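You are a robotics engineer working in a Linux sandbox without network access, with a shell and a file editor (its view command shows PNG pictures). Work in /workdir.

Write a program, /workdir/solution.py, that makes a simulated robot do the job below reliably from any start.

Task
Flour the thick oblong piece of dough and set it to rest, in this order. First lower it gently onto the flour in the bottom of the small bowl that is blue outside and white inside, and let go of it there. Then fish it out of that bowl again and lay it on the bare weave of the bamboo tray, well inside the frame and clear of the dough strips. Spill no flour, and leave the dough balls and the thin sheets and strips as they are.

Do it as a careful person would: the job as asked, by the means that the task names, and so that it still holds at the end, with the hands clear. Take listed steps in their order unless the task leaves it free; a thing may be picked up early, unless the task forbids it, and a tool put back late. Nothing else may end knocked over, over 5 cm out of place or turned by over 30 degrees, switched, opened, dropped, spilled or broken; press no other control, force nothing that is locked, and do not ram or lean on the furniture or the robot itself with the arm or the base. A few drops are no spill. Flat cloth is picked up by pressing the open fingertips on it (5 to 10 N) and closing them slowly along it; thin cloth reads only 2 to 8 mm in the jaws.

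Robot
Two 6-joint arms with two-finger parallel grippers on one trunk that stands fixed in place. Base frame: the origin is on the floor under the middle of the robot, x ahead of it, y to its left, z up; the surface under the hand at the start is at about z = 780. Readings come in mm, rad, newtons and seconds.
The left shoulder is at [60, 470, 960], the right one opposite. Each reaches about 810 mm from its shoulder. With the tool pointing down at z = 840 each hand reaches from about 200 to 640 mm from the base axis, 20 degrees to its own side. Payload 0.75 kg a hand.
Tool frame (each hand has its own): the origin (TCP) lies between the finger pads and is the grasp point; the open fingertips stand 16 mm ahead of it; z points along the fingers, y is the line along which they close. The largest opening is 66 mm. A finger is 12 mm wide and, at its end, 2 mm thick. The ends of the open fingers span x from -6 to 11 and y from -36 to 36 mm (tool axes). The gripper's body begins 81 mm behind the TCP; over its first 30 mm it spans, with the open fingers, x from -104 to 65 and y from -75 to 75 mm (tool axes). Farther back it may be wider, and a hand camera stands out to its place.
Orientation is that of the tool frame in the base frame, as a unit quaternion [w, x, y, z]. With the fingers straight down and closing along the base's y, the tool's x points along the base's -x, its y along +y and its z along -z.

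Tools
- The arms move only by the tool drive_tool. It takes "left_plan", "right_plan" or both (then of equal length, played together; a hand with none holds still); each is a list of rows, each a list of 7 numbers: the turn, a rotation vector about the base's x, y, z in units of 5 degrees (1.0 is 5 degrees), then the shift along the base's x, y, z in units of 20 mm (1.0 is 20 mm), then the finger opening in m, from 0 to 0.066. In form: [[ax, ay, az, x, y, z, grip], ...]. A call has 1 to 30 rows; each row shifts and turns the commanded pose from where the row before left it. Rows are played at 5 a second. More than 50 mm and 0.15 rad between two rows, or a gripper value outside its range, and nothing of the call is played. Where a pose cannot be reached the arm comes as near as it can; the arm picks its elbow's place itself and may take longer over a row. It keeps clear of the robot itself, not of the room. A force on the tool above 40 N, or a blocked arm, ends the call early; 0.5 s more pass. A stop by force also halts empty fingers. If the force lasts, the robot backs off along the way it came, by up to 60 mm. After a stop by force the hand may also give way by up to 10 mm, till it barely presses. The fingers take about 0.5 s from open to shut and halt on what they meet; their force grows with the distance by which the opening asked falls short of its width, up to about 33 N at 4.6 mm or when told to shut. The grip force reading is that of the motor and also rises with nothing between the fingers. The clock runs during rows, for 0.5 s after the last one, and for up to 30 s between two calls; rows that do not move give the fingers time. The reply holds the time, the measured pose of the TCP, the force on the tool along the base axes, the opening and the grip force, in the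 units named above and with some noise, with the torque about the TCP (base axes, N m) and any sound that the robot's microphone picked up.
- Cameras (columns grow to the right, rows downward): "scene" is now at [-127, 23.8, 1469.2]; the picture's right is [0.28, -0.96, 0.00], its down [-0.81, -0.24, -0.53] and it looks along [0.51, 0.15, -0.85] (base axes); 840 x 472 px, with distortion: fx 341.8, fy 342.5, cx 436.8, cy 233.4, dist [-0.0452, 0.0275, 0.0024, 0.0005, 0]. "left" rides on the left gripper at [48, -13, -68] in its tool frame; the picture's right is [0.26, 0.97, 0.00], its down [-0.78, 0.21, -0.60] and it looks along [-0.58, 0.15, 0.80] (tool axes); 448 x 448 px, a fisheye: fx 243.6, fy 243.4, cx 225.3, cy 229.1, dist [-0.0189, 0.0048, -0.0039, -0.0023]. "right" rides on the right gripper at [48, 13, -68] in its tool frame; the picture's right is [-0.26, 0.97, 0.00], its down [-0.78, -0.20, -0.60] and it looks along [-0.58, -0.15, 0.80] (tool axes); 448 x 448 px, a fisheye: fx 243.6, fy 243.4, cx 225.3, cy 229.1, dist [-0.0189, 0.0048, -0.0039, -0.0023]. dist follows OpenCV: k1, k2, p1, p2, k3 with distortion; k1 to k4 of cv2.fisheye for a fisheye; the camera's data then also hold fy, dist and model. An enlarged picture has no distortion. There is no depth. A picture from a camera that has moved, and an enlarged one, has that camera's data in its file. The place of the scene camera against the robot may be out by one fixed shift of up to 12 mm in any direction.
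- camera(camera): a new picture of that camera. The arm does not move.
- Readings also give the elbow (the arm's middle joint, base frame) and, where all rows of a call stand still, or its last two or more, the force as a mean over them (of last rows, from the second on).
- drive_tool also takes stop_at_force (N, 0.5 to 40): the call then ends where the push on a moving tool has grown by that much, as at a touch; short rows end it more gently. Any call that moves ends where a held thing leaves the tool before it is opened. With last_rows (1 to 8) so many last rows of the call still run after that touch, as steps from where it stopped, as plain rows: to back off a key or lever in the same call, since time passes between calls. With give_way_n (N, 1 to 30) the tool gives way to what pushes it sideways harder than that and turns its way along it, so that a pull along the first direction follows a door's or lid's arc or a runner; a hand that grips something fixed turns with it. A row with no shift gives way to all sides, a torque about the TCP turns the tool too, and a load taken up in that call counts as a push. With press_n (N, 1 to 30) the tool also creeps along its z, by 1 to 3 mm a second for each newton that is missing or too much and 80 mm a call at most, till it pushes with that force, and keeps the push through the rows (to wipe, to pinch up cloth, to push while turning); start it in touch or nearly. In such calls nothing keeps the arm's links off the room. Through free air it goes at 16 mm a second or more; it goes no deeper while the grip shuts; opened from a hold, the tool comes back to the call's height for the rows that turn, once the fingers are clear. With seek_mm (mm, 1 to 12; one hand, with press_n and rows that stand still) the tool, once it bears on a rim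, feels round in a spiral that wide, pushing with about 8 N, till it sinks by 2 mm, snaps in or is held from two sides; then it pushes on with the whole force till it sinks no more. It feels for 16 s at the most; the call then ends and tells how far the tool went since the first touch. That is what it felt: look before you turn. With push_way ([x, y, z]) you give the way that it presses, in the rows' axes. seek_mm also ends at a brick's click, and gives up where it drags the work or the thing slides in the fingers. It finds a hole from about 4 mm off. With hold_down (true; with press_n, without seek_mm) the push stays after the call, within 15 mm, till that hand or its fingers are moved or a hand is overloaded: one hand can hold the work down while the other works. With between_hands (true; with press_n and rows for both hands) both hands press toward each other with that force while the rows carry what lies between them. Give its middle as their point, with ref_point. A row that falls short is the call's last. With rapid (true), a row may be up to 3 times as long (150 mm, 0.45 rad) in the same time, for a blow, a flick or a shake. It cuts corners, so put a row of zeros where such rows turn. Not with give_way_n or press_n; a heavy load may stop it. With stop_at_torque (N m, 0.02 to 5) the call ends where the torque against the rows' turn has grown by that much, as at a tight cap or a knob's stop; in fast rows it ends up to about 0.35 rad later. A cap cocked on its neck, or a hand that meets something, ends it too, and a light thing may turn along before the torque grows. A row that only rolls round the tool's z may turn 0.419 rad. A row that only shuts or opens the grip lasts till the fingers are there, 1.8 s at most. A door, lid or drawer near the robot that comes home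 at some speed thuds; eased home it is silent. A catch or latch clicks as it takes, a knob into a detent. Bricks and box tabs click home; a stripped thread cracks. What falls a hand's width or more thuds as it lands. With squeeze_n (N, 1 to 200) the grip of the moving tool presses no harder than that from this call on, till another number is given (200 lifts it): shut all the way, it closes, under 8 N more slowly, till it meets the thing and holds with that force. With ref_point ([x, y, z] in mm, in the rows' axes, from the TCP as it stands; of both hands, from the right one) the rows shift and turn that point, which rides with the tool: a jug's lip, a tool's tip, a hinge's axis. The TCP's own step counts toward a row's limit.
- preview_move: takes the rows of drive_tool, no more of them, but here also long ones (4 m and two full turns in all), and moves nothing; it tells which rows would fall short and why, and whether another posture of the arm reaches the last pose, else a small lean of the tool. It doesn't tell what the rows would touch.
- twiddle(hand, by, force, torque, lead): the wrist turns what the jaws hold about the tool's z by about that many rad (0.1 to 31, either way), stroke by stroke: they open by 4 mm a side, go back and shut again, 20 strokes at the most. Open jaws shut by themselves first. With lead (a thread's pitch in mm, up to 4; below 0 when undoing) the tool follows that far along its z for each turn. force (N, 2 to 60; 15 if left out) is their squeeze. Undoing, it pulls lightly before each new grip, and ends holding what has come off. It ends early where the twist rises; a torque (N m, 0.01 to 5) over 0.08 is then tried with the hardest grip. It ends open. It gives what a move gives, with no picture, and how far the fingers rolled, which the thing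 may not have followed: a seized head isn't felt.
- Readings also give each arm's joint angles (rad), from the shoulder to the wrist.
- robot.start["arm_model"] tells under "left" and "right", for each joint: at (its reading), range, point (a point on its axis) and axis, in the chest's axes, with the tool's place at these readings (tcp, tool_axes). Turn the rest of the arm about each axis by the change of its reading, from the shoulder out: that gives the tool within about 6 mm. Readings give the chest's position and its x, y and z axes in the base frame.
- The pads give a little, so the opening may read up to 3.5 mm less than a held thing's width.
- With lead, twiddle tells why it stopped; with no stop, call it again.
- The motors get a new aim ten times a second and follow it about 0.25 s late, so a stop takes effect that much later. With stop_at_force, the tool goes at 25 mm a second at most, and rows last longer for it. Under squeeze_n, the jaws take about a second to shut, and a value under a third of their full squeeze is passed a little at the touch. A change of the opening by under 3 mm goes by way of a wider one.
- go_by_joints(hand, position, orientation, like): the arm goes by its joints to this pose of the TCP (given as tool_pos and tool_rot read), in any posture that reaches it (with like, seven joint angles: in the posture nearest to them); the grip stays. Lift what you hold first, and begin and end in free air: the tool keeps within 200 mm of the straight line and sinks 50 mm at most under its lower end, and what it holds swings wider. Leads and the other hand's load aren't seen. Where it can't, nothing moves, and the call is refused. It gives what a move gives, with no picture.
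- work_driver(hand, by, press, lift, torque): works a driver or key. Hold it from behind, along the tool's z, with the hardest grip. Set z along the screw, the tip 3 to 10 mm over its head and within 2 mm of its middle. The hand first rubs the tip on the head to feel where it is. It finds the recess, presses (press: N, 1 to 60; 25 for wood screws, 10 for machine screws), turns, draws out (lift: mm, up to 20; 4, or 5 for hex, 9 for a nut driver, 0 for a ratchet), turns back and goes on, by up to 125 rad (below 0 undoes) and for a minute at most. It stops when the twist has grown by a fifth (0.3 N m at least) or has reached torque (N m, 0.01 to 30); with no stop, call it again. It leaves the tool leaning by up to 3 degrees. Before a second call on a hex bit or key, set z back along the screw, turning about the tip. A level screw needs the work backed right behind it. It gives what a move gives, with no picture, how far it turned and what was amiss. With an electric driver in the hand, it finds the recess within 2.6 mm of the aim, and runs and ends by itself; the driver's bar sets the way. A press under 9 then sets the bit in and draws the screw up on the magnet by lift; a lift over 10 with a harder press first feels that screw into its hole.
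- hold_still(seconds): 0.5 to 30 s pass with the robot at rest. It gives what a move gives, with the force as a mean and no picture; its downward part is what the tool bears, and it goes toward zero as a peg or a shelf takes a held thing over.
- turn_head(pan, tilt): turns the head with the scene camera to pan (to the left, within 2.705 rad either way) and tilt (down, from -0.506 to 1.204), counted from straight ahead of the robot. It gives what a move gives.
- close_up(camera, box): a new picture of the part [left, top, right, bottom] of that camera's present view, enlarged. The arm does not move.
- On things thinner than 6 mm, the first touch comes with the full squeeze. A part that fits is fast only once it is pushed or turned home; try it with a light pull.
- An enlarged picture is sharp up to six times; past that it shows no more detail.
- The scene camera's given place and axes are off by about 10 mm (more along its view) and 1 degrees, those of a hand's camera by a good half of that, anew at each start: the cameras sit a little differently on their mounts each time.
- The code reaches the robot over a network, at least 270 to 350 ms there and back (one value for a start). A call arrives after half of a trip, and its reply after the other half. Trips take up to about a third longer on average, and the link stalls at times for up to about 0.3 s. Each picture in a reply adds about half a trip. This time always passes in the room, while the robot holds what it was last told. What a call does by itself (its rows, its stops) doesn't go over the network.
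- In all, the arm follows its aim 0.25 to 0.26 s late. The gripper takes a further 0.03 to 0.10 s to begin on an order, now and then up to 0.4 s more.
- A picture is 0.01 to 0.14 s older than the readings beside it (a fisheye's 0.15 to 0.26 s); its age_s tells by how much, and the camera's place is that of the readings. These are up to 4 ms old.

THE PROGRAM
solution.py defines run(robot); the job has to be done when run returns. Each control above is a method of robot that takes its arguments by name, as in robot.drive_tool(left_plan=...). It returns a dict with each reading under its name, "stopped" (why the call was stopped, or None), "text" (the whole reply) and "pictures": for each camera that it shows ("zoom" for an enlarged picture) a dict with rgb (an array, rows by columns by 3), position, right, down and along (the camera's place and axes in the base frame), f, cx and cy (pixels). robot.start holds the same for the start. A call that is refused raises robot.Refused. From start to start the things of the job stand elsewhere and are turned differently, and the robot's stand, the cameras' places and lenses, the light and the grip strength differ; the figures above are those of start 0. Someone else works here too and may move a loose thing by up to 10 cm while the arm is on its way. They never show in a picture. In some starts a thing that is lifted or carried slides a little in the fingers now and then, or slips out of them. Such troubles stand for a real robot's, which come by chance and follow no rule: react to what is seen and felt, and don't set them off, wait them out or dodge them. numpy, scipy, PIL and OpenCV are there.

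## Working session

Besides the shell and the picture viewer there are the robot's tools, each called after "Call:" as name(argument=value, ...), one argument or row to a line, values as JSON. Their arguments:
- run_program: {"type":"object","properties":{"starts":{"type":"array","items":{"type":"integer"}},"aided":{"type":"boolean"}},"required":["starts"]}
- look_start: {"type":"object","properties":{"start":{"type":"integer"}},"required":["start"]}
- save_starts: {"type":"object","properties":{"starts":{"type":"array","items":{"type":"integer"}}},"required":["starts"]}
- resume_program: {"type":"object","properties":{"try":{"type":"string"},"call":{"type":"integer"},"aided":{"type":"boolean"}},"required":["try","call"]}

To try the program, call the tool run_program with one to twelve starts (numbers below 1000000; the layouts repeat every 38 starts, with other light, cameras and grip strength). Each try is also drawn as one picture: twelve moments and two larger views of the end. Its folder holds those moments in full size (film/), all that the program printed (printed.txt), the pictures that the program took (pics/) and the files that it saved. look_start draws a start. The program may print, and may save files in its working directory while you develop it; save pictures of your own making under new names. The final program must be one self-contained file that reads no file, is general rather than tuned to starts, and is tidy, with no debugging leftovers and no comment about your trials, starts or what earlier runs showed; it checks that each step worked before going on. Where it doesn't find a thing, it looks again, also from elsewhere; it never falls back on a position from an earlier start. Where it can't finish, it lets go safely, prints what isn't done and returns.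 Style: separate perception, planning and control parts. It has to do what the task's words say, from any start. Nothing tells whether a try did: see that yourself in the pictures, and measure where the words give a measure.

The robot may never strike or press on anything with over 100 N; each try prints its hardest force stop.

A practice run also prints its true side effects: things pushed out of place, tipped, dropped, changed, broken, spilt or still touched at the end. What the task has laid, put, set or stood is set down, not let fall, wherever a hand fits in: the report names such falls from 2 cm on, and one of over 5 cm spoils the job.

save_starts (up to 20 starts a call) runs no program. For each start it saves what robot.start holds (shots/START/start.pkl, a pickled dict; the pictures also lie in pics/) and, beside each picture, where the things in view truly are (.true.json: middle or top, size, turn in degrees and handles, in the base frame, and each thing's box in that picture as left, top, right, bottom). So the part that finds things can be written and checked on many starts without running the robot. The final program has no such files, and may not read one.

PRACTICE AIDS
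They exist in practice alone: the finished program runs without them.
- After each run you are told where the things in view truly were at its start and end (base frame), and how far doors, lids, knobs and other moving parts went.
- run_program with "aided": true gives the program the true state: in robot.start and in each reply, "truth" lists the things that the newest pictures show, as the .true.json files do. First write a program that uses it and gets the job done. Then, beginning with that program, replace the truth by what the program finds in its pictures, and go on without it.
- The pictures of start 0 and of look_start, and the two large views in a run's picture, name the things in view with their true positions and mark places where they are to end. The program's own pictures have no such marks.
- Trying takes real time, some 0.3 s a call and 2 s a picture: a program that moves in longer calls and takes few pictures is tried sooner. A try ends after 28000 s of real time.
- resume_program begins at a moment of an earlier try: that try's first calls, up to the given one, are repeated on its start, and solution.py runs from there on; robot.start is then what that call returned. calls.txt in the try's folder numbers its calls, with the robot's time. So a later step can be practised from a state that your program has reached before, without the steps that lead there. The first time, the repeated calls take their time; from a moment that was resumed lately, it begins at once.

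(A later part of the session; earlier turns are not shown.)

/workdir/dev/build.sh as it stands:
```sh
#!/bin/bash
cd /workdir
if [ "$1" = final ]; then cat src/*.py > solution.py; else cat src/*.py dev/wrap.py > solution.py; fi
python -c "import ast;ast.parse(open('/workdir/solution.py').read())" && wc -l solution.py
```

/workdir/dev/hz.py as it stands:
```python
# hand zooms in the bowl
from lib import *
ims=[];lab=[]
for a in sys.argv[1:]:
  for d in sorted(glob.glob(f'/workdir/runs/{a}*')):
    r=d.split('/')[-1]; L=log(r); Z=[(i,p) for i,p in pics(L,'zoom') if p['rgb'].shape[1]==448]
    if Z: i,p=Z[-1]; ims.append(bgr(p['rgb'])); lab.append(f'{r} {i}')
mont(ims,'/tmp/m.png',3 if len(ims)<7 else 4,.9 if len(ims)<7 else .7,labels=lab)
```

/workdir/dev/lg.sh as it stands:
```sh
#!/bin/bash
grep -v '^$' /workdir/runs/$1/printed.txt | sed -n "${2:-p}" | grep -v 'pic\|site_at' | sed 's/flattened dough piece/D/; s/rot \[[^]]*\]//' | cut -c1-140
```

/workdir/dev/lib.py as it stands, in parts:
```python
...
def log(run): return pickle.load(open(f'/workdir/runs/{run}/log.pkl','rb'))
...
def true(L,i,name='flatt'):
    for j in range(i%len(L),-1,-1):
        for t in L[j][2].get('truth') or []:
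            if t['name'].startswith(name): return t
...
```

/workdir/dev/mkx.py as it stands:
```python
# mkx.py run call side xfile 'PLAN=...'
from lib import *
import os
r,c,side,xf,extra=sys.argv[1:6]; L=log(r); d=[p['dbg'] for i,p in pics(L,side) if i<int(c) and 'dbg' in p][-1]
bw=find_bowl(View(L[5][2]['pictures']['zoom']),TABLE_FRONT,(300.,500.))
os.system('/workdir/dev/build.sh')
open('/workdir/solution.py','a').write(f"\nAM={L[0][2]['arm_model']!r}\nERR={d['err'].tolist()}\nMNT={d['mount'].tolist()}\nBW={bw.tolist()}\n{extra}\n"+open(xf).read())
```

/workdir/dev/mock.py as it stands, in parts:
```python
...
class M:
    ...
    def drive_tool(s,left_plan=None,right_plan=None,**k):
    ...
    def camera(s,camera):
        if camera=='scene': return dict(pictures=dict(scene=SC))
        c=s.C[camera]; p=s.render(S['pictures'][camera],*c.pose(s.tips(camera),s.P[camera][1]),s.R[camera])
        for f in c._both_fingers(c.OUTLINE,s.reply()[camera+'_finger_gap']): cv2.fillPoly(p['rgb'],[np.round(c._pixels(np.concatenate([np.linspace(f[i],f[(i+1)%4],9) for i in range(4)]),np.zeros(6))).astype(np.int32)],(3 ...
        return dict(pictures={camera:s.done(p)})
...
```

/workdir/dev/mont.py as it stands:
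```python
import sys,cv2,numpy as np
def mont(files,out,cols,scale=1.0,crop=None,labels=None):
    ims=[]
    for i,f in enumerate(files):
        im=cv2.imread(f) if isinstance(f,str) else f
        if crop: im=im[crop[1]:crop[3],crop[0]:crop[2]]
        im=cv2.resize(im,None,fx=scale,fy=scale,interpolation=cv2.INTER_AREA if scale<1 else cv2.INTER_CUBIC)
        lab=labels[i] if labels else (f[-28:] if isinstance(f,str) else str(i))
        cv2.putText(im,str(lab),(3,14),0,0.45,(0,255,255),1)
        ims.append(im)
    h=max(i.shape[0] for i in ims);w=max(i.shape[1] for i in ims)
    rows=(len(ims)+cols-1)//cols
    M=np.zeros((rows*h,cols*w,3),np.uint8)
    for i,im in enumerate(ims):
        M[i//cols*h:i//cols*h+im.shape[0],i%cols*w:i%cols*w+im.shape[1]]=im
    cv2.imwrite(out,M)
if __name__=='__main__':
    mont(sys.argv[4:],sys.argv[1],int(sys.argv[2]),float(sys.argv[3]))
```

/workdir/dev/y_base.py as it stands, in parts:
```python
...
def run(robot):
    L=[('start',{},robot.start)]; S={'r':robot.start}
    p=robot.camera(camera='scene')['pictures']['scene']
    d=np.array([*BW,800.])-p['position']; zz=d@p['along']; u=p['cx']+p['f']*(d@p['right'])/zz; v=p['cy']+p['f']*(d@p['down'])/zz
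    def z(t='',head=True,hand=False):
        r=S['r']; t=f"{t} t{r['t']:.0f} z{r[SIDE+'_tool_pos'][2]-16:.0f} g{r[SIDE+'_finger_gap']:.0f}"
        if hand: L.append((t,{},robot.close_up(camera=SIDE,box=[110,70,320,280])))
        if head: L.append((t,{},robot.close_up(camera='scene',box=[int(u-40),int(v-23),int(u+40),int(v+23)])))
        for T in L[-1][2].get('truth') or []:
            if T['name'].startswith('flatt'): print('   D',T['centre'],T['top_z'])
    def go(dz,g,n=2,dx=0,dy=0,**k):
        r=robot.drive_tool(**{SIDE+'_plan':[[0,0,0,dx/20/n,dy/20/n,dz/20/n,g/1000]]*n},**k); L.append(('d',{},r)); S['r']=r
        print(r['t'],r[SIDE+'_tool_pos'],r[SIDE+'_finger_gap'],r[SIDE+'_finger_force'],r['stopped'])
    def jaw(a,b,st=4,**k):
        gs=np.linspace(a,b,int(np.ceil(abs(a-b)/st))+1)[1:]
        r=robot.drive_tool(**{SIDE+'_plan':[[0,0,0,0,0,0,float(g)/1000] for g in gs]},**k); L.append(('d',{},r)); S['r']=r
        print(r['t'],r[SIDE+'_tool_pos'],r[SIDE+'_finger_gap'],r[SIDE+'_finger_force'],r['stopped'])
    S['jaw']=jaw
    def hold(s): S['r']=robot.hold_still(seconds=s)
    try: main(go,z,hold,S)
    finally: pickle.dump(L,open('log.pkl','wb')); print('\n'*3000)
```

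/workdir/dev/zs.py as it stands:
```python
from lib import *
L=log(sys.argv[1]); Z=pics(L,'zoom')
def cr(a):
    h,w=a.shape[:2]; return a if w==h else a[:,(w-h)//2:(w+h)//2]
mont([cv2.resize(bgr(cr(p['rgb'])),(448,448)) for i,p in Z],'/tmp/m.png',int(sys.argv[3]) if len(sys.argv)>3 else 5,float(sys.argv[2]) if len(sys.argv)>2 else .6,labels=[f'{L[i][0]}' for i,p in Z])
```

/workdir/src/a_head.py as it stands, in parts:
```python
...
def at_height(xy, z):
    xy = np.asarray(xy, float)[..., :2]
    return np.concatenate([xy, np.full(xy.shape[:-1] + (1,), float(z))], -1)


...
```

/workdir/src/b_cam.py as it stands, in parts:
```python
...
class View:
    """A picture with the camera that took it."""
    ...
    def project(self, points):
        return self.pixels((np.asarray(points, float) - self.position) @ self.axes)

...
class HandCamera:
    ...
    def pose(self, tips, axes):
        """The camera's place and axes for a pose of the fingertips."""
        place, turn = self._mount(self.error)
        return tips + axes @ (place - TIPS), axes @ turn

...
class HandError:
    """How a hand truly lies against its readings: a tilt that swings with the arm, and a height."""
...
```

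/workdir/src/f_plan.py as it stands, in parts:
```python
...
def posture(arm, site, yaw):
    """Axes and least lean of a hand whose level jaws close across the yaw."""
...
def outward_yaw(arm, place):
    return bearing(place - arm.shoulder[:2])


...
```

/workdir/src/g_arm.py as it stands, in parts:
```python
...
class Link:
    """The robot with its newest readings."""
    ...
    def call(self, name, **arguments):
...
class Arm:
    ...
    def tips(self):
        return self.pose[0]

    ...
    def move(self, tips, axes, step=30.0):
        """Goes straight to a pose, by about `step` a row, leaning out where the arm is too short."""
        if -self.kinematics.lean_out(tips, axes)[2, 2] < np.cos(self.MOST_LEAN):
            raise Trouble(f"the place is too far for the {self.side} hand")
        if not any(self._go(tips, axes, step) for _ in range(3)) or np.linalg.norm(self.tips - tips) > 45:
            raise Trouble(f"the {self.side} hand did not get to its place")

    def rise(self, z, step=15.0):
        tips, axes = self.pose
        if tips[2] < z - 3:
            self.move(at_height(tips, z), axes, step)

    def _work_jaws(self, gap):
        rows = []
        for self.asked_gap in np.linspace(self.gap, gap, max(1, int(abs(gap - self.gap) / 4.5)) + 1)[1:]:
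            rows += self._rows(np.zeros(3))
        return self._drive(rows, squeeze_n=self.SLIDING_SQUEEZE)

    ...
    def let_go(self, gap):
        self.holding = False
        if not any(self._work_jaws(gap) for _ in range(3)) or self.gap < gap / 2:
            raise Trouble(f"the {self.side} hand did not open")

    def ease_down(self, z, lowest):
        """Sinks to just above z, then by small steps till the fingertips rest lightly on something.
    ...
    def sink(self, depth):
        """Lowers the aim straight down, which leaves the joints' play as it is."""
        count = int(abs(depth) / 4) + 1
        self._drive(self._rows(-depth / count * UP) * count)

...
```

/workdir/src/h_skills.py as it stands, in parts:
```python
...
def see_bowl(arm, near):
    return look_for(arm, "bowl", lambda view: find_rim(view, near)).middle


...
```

Call:
resume_program(
  try="030_start3",
  call=90,
  aided=true,
)

```text
start 3: the program ran to its end; ended at 193 s after 30 calls; force stops 0; side effects: something was spilt; picture: runs/042_start3/film.png
truly, at the start (base frame, mm): flattened dough piece middle [427.0, -215.0, 784.0]; cereal bowl middle [303.0, 143.0, 814.0], turned -30.0 degrees; bamboo tray middle [680.0, 440.0, 796.0], turned -95.0 degrees; floury dough bowl middle [608.0, 58.0, 827.0], turned -90.0 degrees; dough lump middle [616.0, 74.0, 827.0]; purple spatula middle [522.0, -296.0, 784.0], turned -151.0 degrees
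truly, at the end (base frame, mm): flattened dough piece middle [304.0, 141.0, 803.0]; cereal bowl middle [303.0, 143.0, 814.0], turned -30.0 degrees; bamboo tray middle [680.0, 440.0, 796.0], turned -95.0 degrees; pasta machine crank middle [503.0, -495.0, 871.0], turned to -0.0 degrees (shut 0.0, open 360.0); left wide noodle roller middle [563.0, -599.0, 887.0], turned to 0.0 degrees (shut 0.0, open 360.0); right wide noodle roller middle [562.0, -616.0, 887.0], turned to 0.0 degrees (shut 0.0, open 360.0); left fine noodle roller middle [561.0, -635.0, 887.0], turned to 0.0 degrees (shut 0.0, open 360.0); plain roller middle [566.0, -548.0, 880.0], turned to -0.0 degrees (shut 0.0, open 360.0); right fine noodle roller middle [560.0, -652.0, 887.0], turned to 0.0 degrees (shut 0.0, open 360.0); floury dough bowl middle [608.0, 58.0, 827.0], turned -90.0 degrees; dough lump middle [616.0, 74.0, 827.0]; thickness dial middle [668.0, -536.0, 880.0], turned to 45.0 degrees (shut 0.0, open 270.0)
truly, parts that move: pasta machine crank turns from 0 (shut) to 360 (open) degrees: -0 at the start, -0 to -0 on the way, -0 at the end; left wide noodle roller turns from 0 (shut) to 360 (open) degrees: 0 at the start, 0 to 0 on the way, 0 at the end; right wide noodle roller turns from 0 (shut) to 360 (open) degrees: 0 at the start, 0 to 0 on the way, 0 at the end; left fine noodle roller turns from 0 (shut) to 360 (open) degrees: 0 at the start, 0 to 0 on the way, 0 at the end; plain roller turns from 0 (shut) to 360 (open) degrees: -0 at the start, -0 to -0 on the way, -0 at the end; right fine noodle roller turns from 0 (shut) to 360 (open) degrees: 0 at the start, 0 to 0 on the way, 0 at the end; thickness dial turns from 0 (shut) to 270 (open) degrees: 45 at the start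, 45 to 45 on the way, 45 at the end
```

```bash
cd /workdir/dev; python zs.py 042_start3 .45 7
```

```text
(no output)
```

View /tmp/m.png

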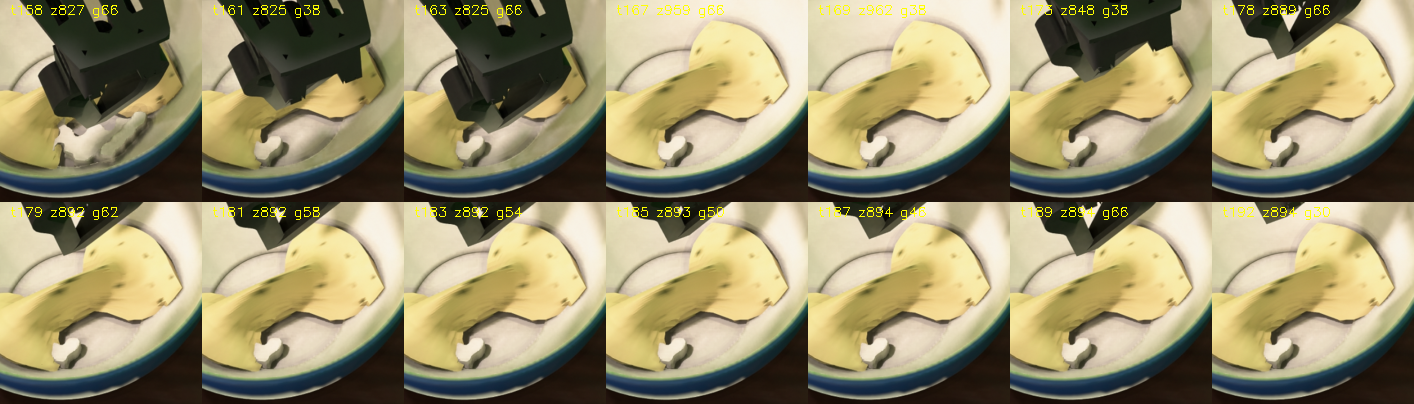

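```bash
cd /workdir && sed -i "s/    S\['jaw'\]=jaw/    S['jaw']=jaw; S['robot']=robot/" dev/y_base.py && cat dev/y_base.py > solution.py; cat >> solution.py <<'EOF'
SIDE='left'; BW=(303,143)
def main(go,z,hold,S):
    jaw=S['jaw']
    S['robot'].drive_tool(right_plan=[[0,0,0,0,0,0,.03]]*2); z('right shut')
    go(150,66,10); go(0,66,8,dy=300); z(); go(0,36); z('shut far'); go(0,36,8,dy=-300); z(); go(-150,36,12); z(); go(-66,36,12); z()
    for g in (32,28,24,20,16,12,8): go(0,g,1); z()
    go(0,4,squeeze_n=3); z()
    go(25,4,5); z(); go(15,4,3); z(); go(60,4,6); go(0,4,6,dy=130); z()
EOF
```

```text
(no output)
```

Call:
resume_program(
  try="030_start3",
  call=90,
  aided=true,
)

```text
start 3: the program ran to its end; ended at 202 s after 37 calls; force stops 0; side effects: dough piece is still touched; something was spilt; picture: runs/043_start3/film.png
truly, at the start (base frame, mm): flattened dough piece middle [427.0, -215.0, 784.0]; cereal bowl middle [303.0, 143.0, 814.0], turned -30.0 degrees; bamboo tray middle [680.0, 440.0, 796.0], turned -95.0 degrees; floury dough bowl middle [608.0, 58.0, 827.0], turned -90.0 degrees; dough lump middle [616.0, 74.0, 827.0]; purple spatula middle [522.0, -296.0, 784.0], turned -151.0 degrees
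truly, at the end (base frame, mm): flattened dough piece middle [303.0, 271.0, 894.0]; cereal bowl middle [303.0, 143.0, 814.0], turned -30.0 degrees; bamboo tray middle [680.0, 440.0, 796.0], turned -95.0 degrees; pasta machine crank middle [503.0, -495.0, 871.0], turned to -0.0 degrees (shut 0.0, open 360.0); left wide noodle roller middle [563.0, -599.0, 887.0], turned to 0.0 degrees (shut 0.0, open 360.0); right wide noodle roller middle [562.0, -616.0, 887.0], turned to 0.0 degrees (shut 0.0, open 360.0); left fine noodle roller middle [561.0, -635.0, 887.0], turned to 0.0 degrees (shut 0.0, open 360.0); plain roller middle [566.0, -548.0, 880.0], turned to -0.0 degrees (shut 0.0, open 360.0); right fine noodle roller middle [560.0, -652.0, 887.0], turned to 0.0 degrees (shut 0.0, open 360.0); dough lump middle [616.0, 74.0, 827.0]; floury dough bowl middle [608.0, 58.0, 827.0], turned -90.0 degrees; thickness dial middle [668.0, -536.0, 880.0], turned to 45.0 degrees (shut 0.0, open 270.0)
truly, parts that move: pasta machine crank turns from 0 (shut) to 360 (open) degrees: -0 at the start, -0 to -0 on the way, -0 at the end; left wide noodle roller turns from 0 (shut) to 360 (open) degrees: 0 at the start, 0 to 0 on the way, 0 at the end; right wide noodle roller turns from 0 (shut) to 360 (open) degrees: 0 at the start, 0 to 0 on the way, 0 at the end; left fine noodle roller turns from 0 (shut) to 360 (open) degrees: 0 at the start, 0 to 0 on the way, 0 at the end; plain roller turns from 0 (shut) to 360 (open) degrees: -0 at the start, -0 to -0 on the way, -0 at the end; right fine noodle roller turns from 0 (shut) to 360 (open) degrees: 0 at the start, 0 to 0 on the way, 0 at the end; thickness dial turns from 0 (shut) to 270 (open) degrees: 45 at the start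, 45 to 45 on the way, 45 at the end
```

```bash
cd /workdir/dev; python zs.py 043_start3 .45 6;  grep -v '^$' ../runs/043_start3/printed.txt | paste - - | cut -c1-120
```

```text
   D [305.0, 142.0, 804.0] 826.0	161.1 [303.0, 138.2, 1019.6] 66.0 0.0 None
163.6 [305.3, 436.4, 1032.7] 66.0 0.0 None	   D [305.0, 142.0, 804.0] 826.0
166.5 [304.9, 439.3, 1032.6] 36.1 0.2 None	   D [305.0, 142.0, 804.0] 826.0
169.5 [302.4, 142.1, 1031.7] 36.1 0.0 None	   D [305.0, 142.0, 804.0] 826.0
173.3 [303.8, 139.3, 888.3] 36.1 0.2 None	   D [305.0, 142.0, 804.0] 826.0
177.1 [303.0, 139.6, 822.5] 36.1 0.1 None	   D [305.0, 142.0, 804.0] 826.0
179.0 [302.5, 139.5, 821.8] 31.8 0.1 None	   D [305.0, 142.0, 804.0] 826.0
180.7 [301.9, 139.5, 821.1] 28.0 0.0 None	   D [305.0, 142.0, 804.0] 826.0
182.4 [302.4, 139.4, 820.5] 23.8 0.1 None	   D [305.0, 142.0, 803.0] 826.0
184.3 [301.6, 139.5, 820.2] 19.8 0.1 None	   D [305.0, 142.0, 803.0] 826.0
186.1 [301.7, 140.3, 819.8] 15.9 0.0 None	   D [305.0, 142.0, 803.0] 826.0
188.0 [301.1, 140.4, 819.6] 12.0 0.1 None	   D [304.0, 141.0, 803.0] 825.0
190.0 [301.3, 140.7, 819.5] 8.4 0.0 None	   D [303.0, 141.0, 803.0] 825.0
191.8 [301.3, 141.3, 819.2] 4.0 3.0 None	   D [303.0, 141.0, 803.0] 826.0
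194.3 [297.8, 146.1, 828.4] 4.0 3.4 None	   D [299.0, 146.0, 809.0] 836.0
196.4 [298.2, 146.3, 843.3] 4.0 3.8 None	   D [300.0, 147.0, 824.0] 851.0
199.0 [300.4, 143.8, 902.8] 4.0 3.0 None	201.2 [301.0, 268.5, 913.4] 4.0 3.7 None
   D [303.0, 270.0, 894.0] 921.0	
```

View /tmp/m.png

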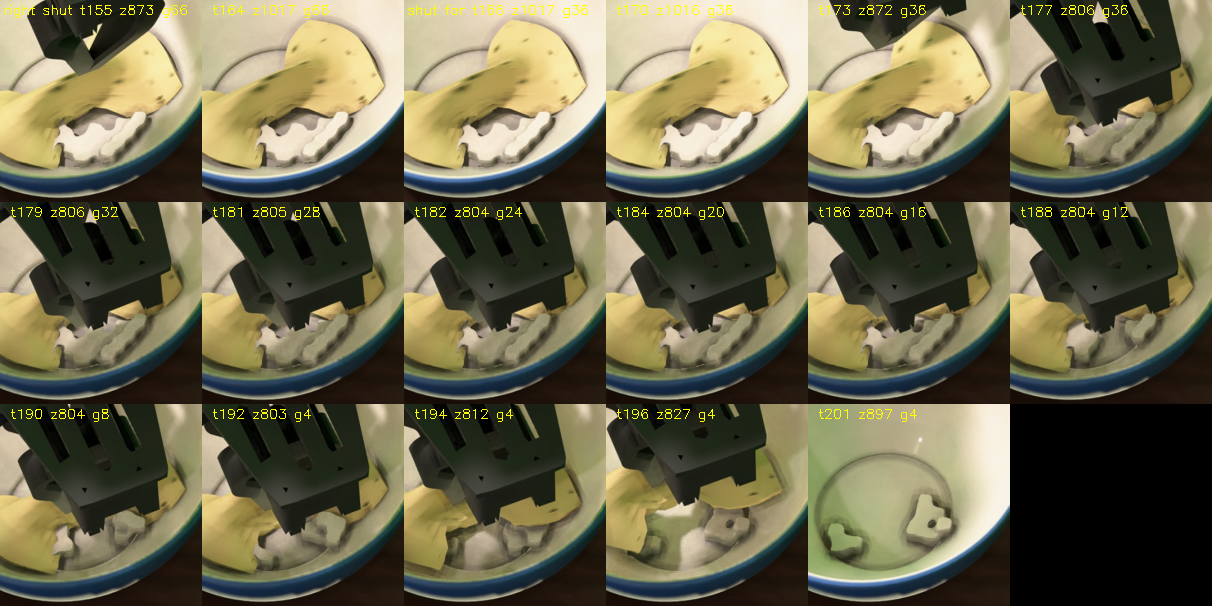

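```bash
cd /workdir/dev; python hz.py 030; cp /tmp/m.png /tmp/m1.png; cat flour.py; python flour.py 030; for s in 7 10 11 24 6; do echo == $s; bash lg.sh 030_start$s | grep -B3 'let_go \[40\|grip \[' | grep 'let_go\|grip\|TRUE' | cut -c1-90 ; done
```

```text
from lib import *
import re
ims=[];lab=[]
for a in sys.argv[1:]:
  for d in sorted(glob.glob(f'/workdir/runs/{a}*')):
    r=d.split('/')[-1]; L=log(r); Z=pics(L,'zoom')
    if true(L,-1)['centre'][0]<550: continue
    col=[]
    for i,p in (Z[0],Z[-1]):
        v=View(p); b=find_bowl(v,TABLE_FRONT,(300.,500.)); t=TopView(v,b,42,790,.6).rgb; col.append(bgr(t/np.percentile(t,99)*255,2.2))
    ims.append(np.vstack(col)); lab.append(r.replace('_start','s'))
    b=np.array(true(L,0,'cereal')['centre'][:2]); out=[]
    for l in open(d+'/printed.txt'):
        m=re.search(r'(grip|let_go) \[[^]]*\] \[([^]]*)\] F \[([^]]*)\]',l)
        if m:
            p=np.array(m[2].split(),float)
            if np.linalg.norm(p[:2]-b)<40: out.append(f'{m[1]} z {p[2]}')
    print(r,out)
mont(ims,'/tmp/m.png',10,1,labels=lab);print('ok')
030_start10 ['let_go z 801.0', 'grip z 798.1']
030_start11 ['let_go z 798.4', 'grip z 800.1']
030_start24 ['let_go z 798.3', 'grip z 800.1']
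030_start3 ['let_go z 802.5', 'grip z 802.6']
030_start6 ['let_go z 799.5', 'grip z 801.2']
030_start7 ['let_go z 801.3', 'grip z 801.3']
ok
== 7
      TRUE D [424.0, -167.0, 789.0] 808.0
[34] t55 grip [] [ 423.1 -154.3  781.6] F [4. 2. 9.] gap 4.3 11.7
      TRUE D [304.0, 56.0, 808.0] 835.0
      TRUE D [303.0, 56.0, 805.0] 831.0
[49] t78 let_go [40.] [299.5  68.2 801.3] F [ -5. -11.  -2.] gap 39.9 0.1
      TRUE D [298.0, 56.0, 805.0] 831.0
[76] t125 grip [] [289.8  45.5 801.3] F [ 3. -8.  1.] gap 3.4 3.1
== 10
      TRUE D [424.0, -216.0, 788.0] 806.0
[32] t51 grip [] [ 425.2 -213.9  781.4] F [-2. -1.  1.] gap 5.1 4.9
      TRUE D [348.0, -81.0, 807.0] 829.0
      TRUE D [348.0, -80.0, 803.0] 823.0
[49] t76 let_go [40.] [344.7 -82.2 801. ] F [1. 3. 4.] gap 40.0 0.0
[76] t120 grip [] [349.3 -89.9 798.1] F [-1.  0.  3.] gap 4.5 4.8
== 11
      TRUE D [424.0, -266.0, 789.0] 806.0
[35] t53 grip [] [ 424.7 -254.3  780.9] F [-1. -1. -0.] gap 6.5 4.2
      TRUE D [324.0, 51.0, 803.0] 821.0
[56] t88 let_go [40.] [319.9  62.9 798.4] F [-13. -27.   0.] gap 40.3 0.0
      TRUE D [319.0, 51.0, 802.0] 821.0
[82] t130 grip [] [319.1  50.1 800.1] F [-4.  9.  2.] gap 3.6 12.3
== 24
      TRUE D [423.0, -215.0, 789.0] 806.0
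[37] t57 grip [] [ 424.3 -214.   780.7] F [1. 0. 9.] gap 6.0 3.8
      TRUE D [302.0, -75.0, 789.0] 809.0
[75] t121 grip [] [309.1 -69.  780.7] F [-13.  24.   7.] gap 7.1 2.7
      TRUE D [379.0, 146.0, 806.0] 831.0
[92] t144 let_go [40.] [383.  152.2 798.3] F [-2.  2.  4.] gap 39.6 0.0
      TRUE D [376.0, 144.0, 805.0] 830.0
[109] t170 grip [] [380.3 150.6 800.1] F [ 4. -4.  3.] gap 2.7 13.1
== 6
      TRUE D [426.0, -215.0, 789.0] 807.0
[33] t56 grip [] [ 426.9 -206.3  778.3] F [1. 1. 9.] gap 4.8 4.3
[72] t123 grip [] [310.  -69.4 778.7] F [-8. 19.  4.] gap 3.0 12.8
      TRUE D [332.0, 152.0, 810.0] 834.0
      TRUE D [331.0, 154.0, 805.0] 827.0
[89] t148 let_go [40.] [331.5 157.9 799.5] F [ 2. -0.  4.] gap 39.5 0.0
[105] t176 grip [] [331.7 155.9 801.2] F [2. 0. 3.] gap 2.6 13.8
```

View /tmp/m1.png

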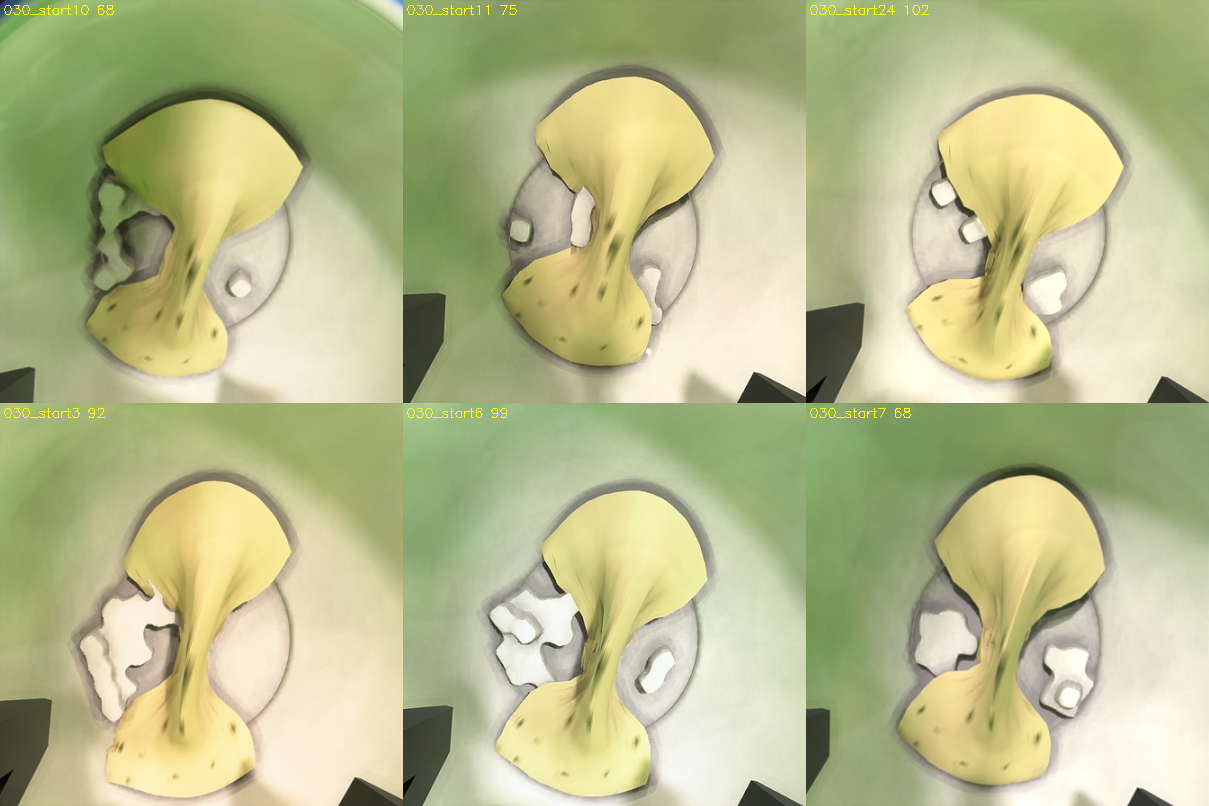

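View /tmp/m.png

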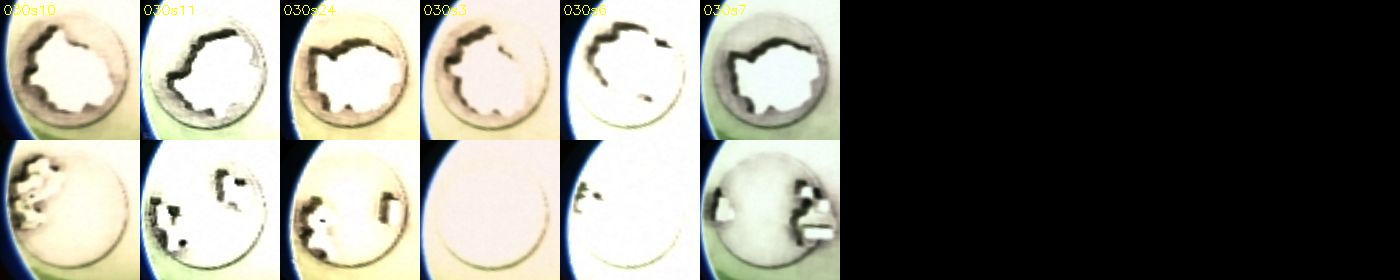

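```bash
cd /workdir/dev && python - <<'EOF' > /tmp/calls.txt
from lib import *
L=log('030_start3'); print('CALLS=',repr([json.loads(json.dumps(L[i][1])) for i in range(79,84)]))
EOF
cd ..; cat dev/y_base.py /tmp/calls.txt > solution.py; cat >> solution.py <<'EOF'
SIDE='left'; BW=(303,143)
def main(go,z,hold,S):
    jaw=S['jaw']
    for k in CALLS[:4]: S['r']=S['robot'].drive_tool(**k)
    z(); go(0,28); z(); go(0,40); z()
    S['r']=S['robot'].drive_tool(**CALLS[4]); z(); go(0,66); z(); go(0,40); z()
    go(0,66); hold(15); z(); go(0,40); z()
    go(150,66,10); go(0,66,8,dy=300); go(0,66,8,dy=-300); go(-165,66,10); z(); go(0,40); z()
EOF
```

```text
(no output)
```

Call:
resume_program(
  try="030_start3",
  call=78,
  aided=true,
)

```text
start 3: the program ran to its end; ended at 192 s after 28 calls; force stops 0; side effects: none; picture: runs/044_start3/film.png
truly, at the start (base frame, mm): flattened dough piece middle [427.0, -215.0, 784.0]; cereal bowl middle [303.0, 143.0, 814.0], turned -30.0 degrees; bamboo tray middle [680.0, 440.0, 796.0], turned -95.0 degrees; floury dough bowl middle [608.0, 58.0, 827.0], turned -90.0 degrees; dough lump middle [616.0, 74.0, 827.0]; purple spatula middle [522.0, -296.0, 784.0], turned -151.0 degrees
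truly, at the end (base frame, mm): flattened dough piece middle [305.0, 141.0, 804.0]; cereal bowl middle [303.0, 143.0, 814.0], turned -30.0 degrees; bamboo tray middle [680.0, 440.0, 796.0], turned -95.0 degrees; pasta machine crank middle [503.0, -495.0, 871.0], turned to -0.0 degrees (shut 0.0, open 360.0); floury dough bowl middle [608.0, 58.0, 827.0], turned -90.0 degrees; left wide noodle roller middle [563.0, -599.0, 887.0], turned to 0.0 degrees (shut 0.0, open 360.0); right wide noodle roller middle [562.0, -616.0, 887.0], turned to 0.0 degrees (shut 0.0, open 360.0); dough lump middle [616.0, 74.0, 827.0]; left fine noodle roller middle [561.0, -635.0, 887.0], turned to 0.0 degrees (shut 0.0, open 360.0); plain roller middle [566.0, -548.0, 880.0], turned to -0.0 degrees (shut 0.0, open 360.0); right fine noodle roller middle [560.0, -652.0, 887.0], turned to 0.0 degrees (shut 0.0, open 360.0); thickness dial middle [668.0, -536.0, 880.0], turned to 45.0 degrees (shut 0.0, open 270.0)
truly, parts that move: pasta machine crank turns from 0 (shut) to 360 (open) degrees: -0 at the start, -0 to -0 on the way, -0 at the end; left wide noodle roller turns from 0 (shut) to 360 (open) degrees: 0 at the start, 0 to 0 on the way, 0 at the end; right wide noodle roller turns from 0 (shut) to 360 (open) degrees: 0 at the start, 0 to 0 on the way, 0 at the end; left fine noodle roller turns from 0 (shut) to 360 (open) degrees: 0 at the start, 0 to 0 on the way, 0 at the end; plain roller turns from 0 (shut) to 360 (open) degrees: -0 at the start, -0 to -0 on the way, -0 at the end; right fine noodle roller turns from 0 (shut) to 360 (open) degrees: 0 at the start, 0 to 0 on the way, 0 at the end; thickness dial turns from 0 (shut) to 270 (open) degrees: 45 at the start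, 45 to 45 on the way, 45 at the end
```

```bash
cd /workdir/dev; python zs.py 044_start3 .5 5;  grep -v '^$' ../runs/044_start3/printed.txt | grep D | uniq -c
```

```text
     10    D [305.0, 141.0, 804.0] 826.0
```

View /tmp/m.png

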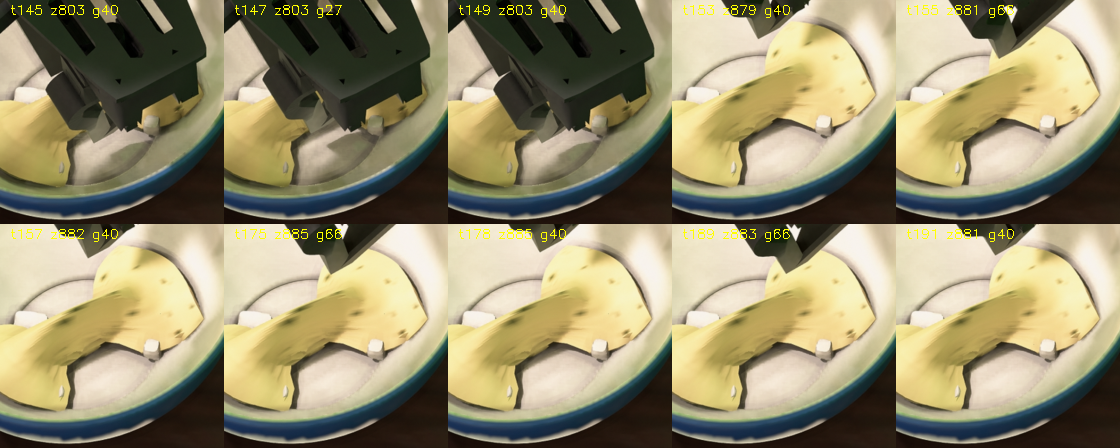

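```bash
cd /workdir/dev; for r in 031_start7 025_start7; do echo == $r; bash lg.sh $r | grep 'let_go\|grip\|TRUE D\|sink' | cut -c1-100 | head -24; done; python - <<'EOF'
from lib import *
for r in ('007_start2','008_start2','014_start8'):
    L=log(r); print(r); prev=None
    for i,(n,k,x) in enumerate(L):
        if 'right_finger_gap' in x and x['right_finger_gap']<60:
            t=true(L,i); print('  ',i,x['t'],x['right_tool_pos'][2]-16,x['right_finger_gap'],x['right_finger_force'],k.get('squeeze_n'),t['centre'],t['top_z'])
EOF
```

```text
== 031_start7
      TRUE D [305.0, 54.0, 824.0] 851.0
      TRUE D [305.0, 54.0, 819.0] 847.0
[3] t83 sink [5.7] [299.3  63.6 816. ] F [-3. -6.  4.] gap 3.8 3.6
      TRUE D [305.0, 54.0, 817.0] 845.0
[4] t84 sink [2.] [299.7  64.  814. ] F [3. 7. 5.] gap 3.8 3.1
[5] t86 sink [2.] [299.7  63.8 812.5] F [-2. -4.  4.] gap 3.8 3.4
      TRUE D [305.0, 54.0, 814.0] 841.0
[6] t87 sink [2.] [299.6  63.9 810.1] F [3. 7. 6.] gap 3.8 3.2
      TRUE D [302.0, 53.0, 808.0] 834.0
[7] t88 let_go [20] [298.8  62.8 805.9] F [-4. -8.  1.] gap 20.7 0.1
[12] t96 let_go [30] [302.4 -62.9 895.5] F [ 4.  7. -5.] gap 29.9 0.0
[16] t102 sink [2.] [296.2  60.2 814.3] F [-1. -2.  4.] gap 29.9 0.1
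[17] t104 sink [2.] [295.8  59.8 811.7] F [-10. -25.   0.] gap 29.9 0.1
[18] t105 sink [2.] [296.3  60.6 811.5] F [ 1. -1.  5.] gap 29.9 0.2
[19] t106 sink [2.] [296.5  61.5 810.9] F [1. 3. 5.] gap 29.9 0.0
[20] t107 sink [-2.2] [296.4  61.4 810.6] F [-2. -4.  4.] gap 29.9 0.1
      TRUE D [301.0, 53.0, 805.0] 831.0
[23] t112 grip [] [296.5  60.7 807.8] F [ 9. 17.  1.] gap 3.7 2.2
      TRUE D [304.0, 57.0, 823.0] 851.0
      TRUE D [303.0, 55.0, 872.0] 900.0
      TRUE D [303.0, -69.0, 890.0] 919.0
== 025_start7
      TRUE D [305.0, 57.0, 809.0] 835.0
      TRUE D [303.0, 57.0, 807.0] 832.0
[3] t86 let_go [16] [298.6  66.1 802.8] F [ -6. -13.  -2.] gap 16.3 0.0
[8] t94 let_go [30] [299.4 -60.6 896.3] F [ 7. 12. -3.] gap 30.3 0.0
[12] t100 sink [-0.8] [296.9  62.6 808.1] F [ -7. -16.   1.] gap 30.3 0.1
[13] t102 sink [2.] [297.   62.6 808. ] F [ -6. -10.   4.] gap 30.3 0.0
[14] t103 sink [2.] [297.   62.2 805.9] F [ -8. -16.   2.] gap 30.3 0.0
      TRUE D [302.0, 57.0, 805.0] 830.0
[17] t108 grip [] [297.2  62.  803.9] F [-3. -8.  0.] gap 4.0 1.9
      TRUE D [306.0, 62.0, 827.0] 854.0
      TRUE D [303.0, 59.0, 868.0] 896.0
      TRUE D [307.0, -63.0, 897.0] 924.0
007_start2
   3 19.9 780.6 34.5 0.4 2.0 [424.0, -266.0, 785.0] 792.0
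   4 21.7 780.5 23.1 1.3 None [422.0, -265.0, 787.0] 797.0
   6 24.9 823.2 15.8 1.9 None [419.0, -269.0, 826.0] 842.0
   9 29.8 825.6 12.0 1.9 None [420.0, -269.0, 827.0] 846.0
   10 33.6 826.6 11.9 1.7 None [421.0, -269.0, 828.0] 847.0
   11 37.4 827.0 11.9 1.5 None [421.0, -269.0, 829.0] 848.0
   12 39.9 781.3 11.9 1.7 None [426.0, -265.0, 787.0] 803.0
008_start2
   3 21.5 780.6 27.8 0.8 5.0 [423.0, -266.0, 786.0] 795.0
   4 23.4 780.6 28.0 1.1 None [423.0, -266.0, 786.0] 795.0
   6 26.1 823.5 27.9 0.6 None [419.0, -269.0, 825.0] 837.0
   9 30.9 825.4 27.9 0.5 None [420.0, -268.0, 826.0] 839.0
   10 34.8 826.5 27.9 0.9 None [421.0, -268.0, 827.0] 840.0
   11 38.6 827.4 27.9 0.6 None [421.0, -268.0, 828.0] 841.0
   12 41.0 781.2 27.9 0.5 None [425.0, -265.0, 786.0] 795.0
014_start8
   2 52.8 780.5 21.7 0.6 None [471.0, -215.0, 788.0] 802.0
   5 56.6 817.4 18.6 0.1 None [462.0, -220.0, 787.0] 801.0
   8 59.9 833.4 18.6 0.1 None [462.0, -220.0, 787.0] 801.0
   9 68.8 834.1 18.6 0.1 None [462.0, -220.0, 787.0] 801.0
   12 72.2 785.4 18.7 0.2 None [465.0, -219.0, 785.0] 795.0
   13 75.2 785.1 59.8 0.0 None [446.0, -218.0, 785.0] 794.0
```

```bash
cd /workdir/dev; bash lg.sh 030_start7 | sed -n '14,62p' | grep -v see_bowl| cut -c1-120; cat ../src/b_cam.py | sed -n '60,150p'
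```

```text
[14] t27 r [296.8  53.1 891. ] err [ 0.8  2.2 -3. ]  hd -115 lean 0 F [-0. -0. -8.] gap 36.0 0.1
[15] t30 r [ 427.6 -153.   915.3] err [ 0.3  4.  11.3]  hd -92 lean 3 F [18. 14.  1.] gap 65.9 0.1
    plan_grasp [ 422.4 -158. ] yaw 90 w 60.7 mid [ 422.4 -158. ] area 4573
[17] t32 r [ 421.4 -159.1  873.7] err [-1.  -1.1 -0.3]  hd -90 lean 0 F [3. 2. 6.] gap 65.9 0.0
    plan_grasp [ 422.4 -157.6] yaw 90 w 61.5 mid [ 422.3 -157.6] area 4564
[19] t35 r [ 420.5 -157.5  830.1] err [-1.9  0.1  0.1]  hd -90 lean 0 F [3. 1. 6.] gap 65.9 0.0
    plan_grasp [ 422.3 -156.8] yaw 88 w 61.2 mid [ 422.5 -156.8] area 4594
[21] t37 r [ 422.  -157.4  810.6] err [-0.3 -0.6  0.6]  hd -92 lean 0 F [3. 2. 5.] gap 65.9 0.1
    plan_grasp [ 422.7 -154.3] yaw 90 w 61.4 mid [ 422.8 -156.3] area 4662
[23] t40 r [ 421.4 -154.5  794.3] err [-1.3 -0.2 -0.7]  hd -90 lean 0 F [1. 0. 6.] gap 65.9 0.1
[25] t42 r [ 423.4 -155.4  808.1] err [ 0.3 -1.1 -1.9]  hd -90 lean 0 F [-1. -0. -9.] gap 65.9 0.1
[26] t44 r [ 421.7 -155.   794.7] err [-1.4 -0.7 -0.3]  hd -90 lean 0 F [3. 2. 7.] gap 65.9 0.0
[28] t46 sink [11.7] [ 420.3 -154.2  783.1] F [5. 2. 6.] gap 65.9 0.2
[29] t47 sink [2.] [ 420.5 -154.2  781.8] F [2. 2. 9.] gap 65.8 0.0
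[30] t48 sink [2.] [ 420.6 -154.1  781.7] F [ 1. -0. 11.] gap 65.7 0.0
[31] t49 sink [2.] [ 420.7 -154.1  781.7] F [-6. -6. 13.] gap 65.3 0.0
[32] t50 sink [-2.9] [ 420.9 -154.1  781.7] F [-1. -1. 11.] gap 65.2 0.1
      TRUE D [424.0, -167.0, 789.0] 808.0
[34] t55 grip [] [ 423.1 -154.3  781.6] F [4. 2. 9.] gap 4.3 11.7
      TRUE D [424.0, -165.0, 825.0] 850.0
[35] t57 r [ 422.8 -152.9  820.2] err [-0.3  1.5 -1.8]  hd -90 lean 0 F [  0.  -1. -11.] gap 3.3 9.9
      TRUE D [425.0, -163.0, 878.0] 906.0
[36] t59 r [ 424.  -151.3  874.5] err [1.2 1.6 0.5]  hd -90 lean 0 F [  0.  -0. -10.] gap 4.1 3.5
    yaw_for 95
    detour [ 383.2 -142. ]
      TRUE D [378.0, -151.0, 877.0] 907.0
[37] t62 r [ 381.5 -141.3  875.3] err [-1.7  0.6  1.3]  hd -134 lean 2 F [15. 15. -2.] gap 4.4 3.5
      TRUE D [312.0, 47.0, 869.0] 899.0
[38] t64 r [307.3  60.1 867.4] err [-0.9 -1.5 -6.6]  hd -85 lean 2 F [-12. -25.  -2.] gap 4.4 2.8
      TRUE D [312.0, 49.0, 870.0] 899.0
      TRUE D [306.0, 58.0, 872.0] 902.0
[40] t66 r [301.8  71.6 870.4] err [1.1 1.9 0.4]  hd -85 lean 4 F [-12. -28.  -1.] gap 4.4 3.5
      TRUE D [306.0, 55.0, 858.0] 888.0
[42] t68 r [301.8  67.9 856.6] err [ 1.8 -0.2 -1.4]  hd -85 lean 3 F [ 1. -0.  3.] gap 4.4 2.8
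      TRUE D [306.0, 54.0, 856.0] 886.0
      TRUE D [306.0, 54.0, 835.0] 865.0
[44] t70 r [301.1  67.3 833.5] err [ 1.  -1.1  0.5]  hd -85 lean 2 F [1. 6. 5.] gap 4.4 3.6
      TRUE D [304.0, 54.0, 815.0] 844.0
[45] t72 r [299.4  67.  812. ] err [-0.8 -1.4 -1. ]  hd -85 lean 1 F [-2. -8.  4.] gap 4.4 3.5
      TRUE D [304.0, 55.0, 811.0] 840.0
[46] t73 sink [7.] [299.7  68.5 807.4] F [2. 3. 6.] gap 4.4 3.1
[47] t74 sink [2.] [299.7  69.  805.5] F [2. 6. 7.] gap 4.4 3.8
      TRUE D [304.0, 56.0, 808.0] 835.0
[48] t76 sink [2.] [299.5  68.8 802.9] F [2. 6. 6.] gap 4.4 3.6
      TRUE D [303.0, 56.0, 805.0] 831.0
[49] t78 let_go [40.] [299.5  68.2 801.3] F [ -5. -11.  -2.] gap 39.9 0.1
    pixels = pixels.astype(np.float32)
    return cv2.remap(np.asarray(image, np.float32), pixels[..., 0], pixels[..., 1], cv2.INTER_LINEAR)


class TopView:
    """A view redrawn on a level plane, with columns along x and rows along y."""

    def __init__(self, view, centre, half, z, step):
        self.step = step
        self.corner = np.asarray(centre, float)[:2] - np.asarray(half, float)
        xs, ys = (np.arange(0, 2 * h, step) for h in np.broadcast_to(half, 2))
        self.xy = np.stack(np.meshgrid(xs, ys), -1) + self.corner
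        self.rgb, self.seen = view.sample(at_height(self.xy, z))

    def place(self, pixel):
        return self.corner + self.step * np.asarray(pixel, float)

    def pixel(self, xy):
        return (np.asarray(xy, float) - self.corner) / self.step

    def mask(self, outline):
        return cv2.fillPoly(np.zeros(self.seen.shape, np.uint8), [np.round(self.pixel(outline)).astype(np.int32)], 1) > 0


def log_colour(rgb):
    return np.log(np.asarray(rgb, np.float32) + 8.0)


def disc(radius):
    size = 2 * int(round(radius)) + 1
    return cv2.getStructuringElement(cv2.MORPH_ELLIPSE, (size, size))


class HandCamera:
    """A hand's camera. It learns its true mount from the outline of the fingers."""

    # The outline of a finger near its tip, in the tool's axes; y counts outwards from the pad.
    OUTLINE = np.array([[11.4, 17.8, -18.0], [5.4, 0.1, 16.0], [-5.4, 0.1, 16.3], [-26.6, 6.0, -42.0]])
    # Rough bodies that hide the room from the camera.
    FINGER_TIP = [(x, y, z) for xs, ys, z in (((-6, 6), (0, 3), 17), ((-24, 17), (4, 26), -32))
                  for x in xs for y in ys]
    FINGER_BASE = [(x, y, z) for x in (-31, 25) for y in (4, 30) for z in (-32, -75)]
    LOAD = [(x, y, z) for x in (-44, 44) for y in (-34, 34) for z in (4, 22)]
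    FIELD = 1.0          # half angle of the useful part of the fisheye

    def __init__(self, picture, tcp, axes):
        self.lens = View(picture)
        self.given_place = axes.T @ (self.lens.position - tcp)
        self.given_axes = axes.T @ self.lens.axes
        self.error = np.zeros(6)         # shift, then turn in degrees, in the tool's axes

    def _mount(self, error):
        return self.given_place + error[:3], rotation(np.radians(error[3:])) @ self.given_axes

    def _pixels(self, points, error):
        place, axes = self._mount(error)
        return self.lens.pixels((points - place) @ axes)

    @staticmethod
    def _both_fingers(points, gap):
        points = np.asarray(points, float) + [0.0, gap / 2, 0.0]
        return np.array([points, points * [1, -1, 1]])

    def _contrast(self, images, error, shifts, width):
        """Mean contrast across the fingers' outline, for each further shift of the mount."""
        jumps = []
        for image, gap in images:
            corners = self._both_fingers(self.OUTLINE, gap)
            for edge, count in enumerate((14, 6, 20)):
                part = np.linspace(0.08, 0.92, count)[:, None]
                points = corners[:, edge, None] * (1 - part) + corners[:, edge + 1, None] * part
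                pixels = self._pixels(points - shifts[:, None, None], error)
                across = np.gradient(pixels, axis=2)[..., ::-1] * [1, -1]
                across *= width / np.linalg.norm(across, axis=-1, keepdims=True)
                sides = [lookup(image, (pixels + s * across).reshape(len(shifts), -1, 2)) for s in (1, -1)]
                jumps.append(np.abs(sides[0] - sides[1]).mean(-1))
        jumps = np.concatenate(jumps, 1)
        return (jumps / (jumps + 0.4)).mean(1)

    def calibrate(self, shots):
        """Fits the mount to pictures that show the fingers before something pale."""
        images = [(cv2.GaussianBlur(log_colour(shot.picture["rgb"]), (0, 0), 0.8), shot.gap) for shot in shots]
        steps = np.arange(-16.0, 16.1, 1.6)
        shifts = np.stack(np.meshgrid(steps, steps, steps), -1).reshape(-1, 3)
        shifts = shifts[np.linalg.norm(shifts, axis=1) < 19]
        best = shifts[np.argsort(-self._contrast(images, np.zeros(6), shifts, 3.0))[:3]]

        def cost(error):
            return 0.002 * np.sum(error[3:] ** 2) - self._contrast(images, error, np.zeros((1, 3)), 1.3)[0]

        fits = [minimize(cost, np.r_[shift, 0, 0, 0], method="L-BFGS-B", options={"eps": 0.05, "maxiter": 15})
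```

```bash
cd /workdir/dev; cat > xh.py <<'EOF'

def setup(robot,gap,holding):
    global link,a,zoom,show,down,R0
    link=Link(robot)
    pk={c:link.call('camera',camera=c)['pictures'][c] for c in(SIDE,'scene')}
    link.readings=dict(robot.start,pictures=pk,arm_model=AM)
    a=Arm(link,SIDE); a.error=HandError(a.shoulder,ERR); a.camera.error=np.array(MNT); a.asked_gap=gap; a.holding=holding
    def zoom(P=None):
        u,v=View(pk['scene']).project(np.array([*BW,797.]) if P is None else P)
        link.call('close_up',camera='scene',box=[int(u-44),int(v-25),int(u+44),int(v+25)])
        _log[-1]=(f"t{link.readings['t']:.0f} z{a.tips[2]:.0f} g{a.gap:.0f}",)+_log[-1][1:]
    def show(P,R):
        a.move(at_height(P,830),R,7.); a.move(at_height(P,880),R,12.); a.move(at_height(P[:2]+(0,-130 if SIDE=='right' else 130),885),R); zoom()
    def down(P,R,z=820):
        a.move(at_height(P,880),R); a.move(at_height(P,835),R,8.); a.move(at_height(P,z),R,5.)
def over_bowl():
    site=Site(np.array(BW),BOWL_Z,True); yaw=outward_yaw(a,site.place); R=posture(a,site,yaw)[0]
    a.move(at_height(site.place,CARRY_Z),R,25.)
    for z in (CARRY_Z-4,RIM_Z+10,RIM_Z-15):
        P=see_bowl(a,site.place); a.move(at_height(P,z),R,8.)
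    return P,R
EOF
cat xh.py > x12.py; cat >> x12.py <<'EOF'
def _run(robot):
    setup(robot,65,False)
    a._work_jaws(G1); R=a.pose[1]
    a.move(at_height(a.tips,822),R,7.); zoom(a.tips); a.rise(CARRY_Z,12.)
    P,R=over_bowl(); a.move(at_height(P,812),R,5.); zoom()
    while a.tips[2]>ZR+1: a.sink(2.5); zoom()
    a.let_go(G1+14); zoom(); show(P,R); down(P,R,812); zoom(); a.ease_down(ZG,ZG); zoom(); a._work_jaws(G2); zoom(); show(P,R)
EOF
python mkx.py 030_start7 32 right x12.py 'SIDE="right";G1=28;G2=20;ZR=798;ZG=797'
```

```text
1304 solution.py
```

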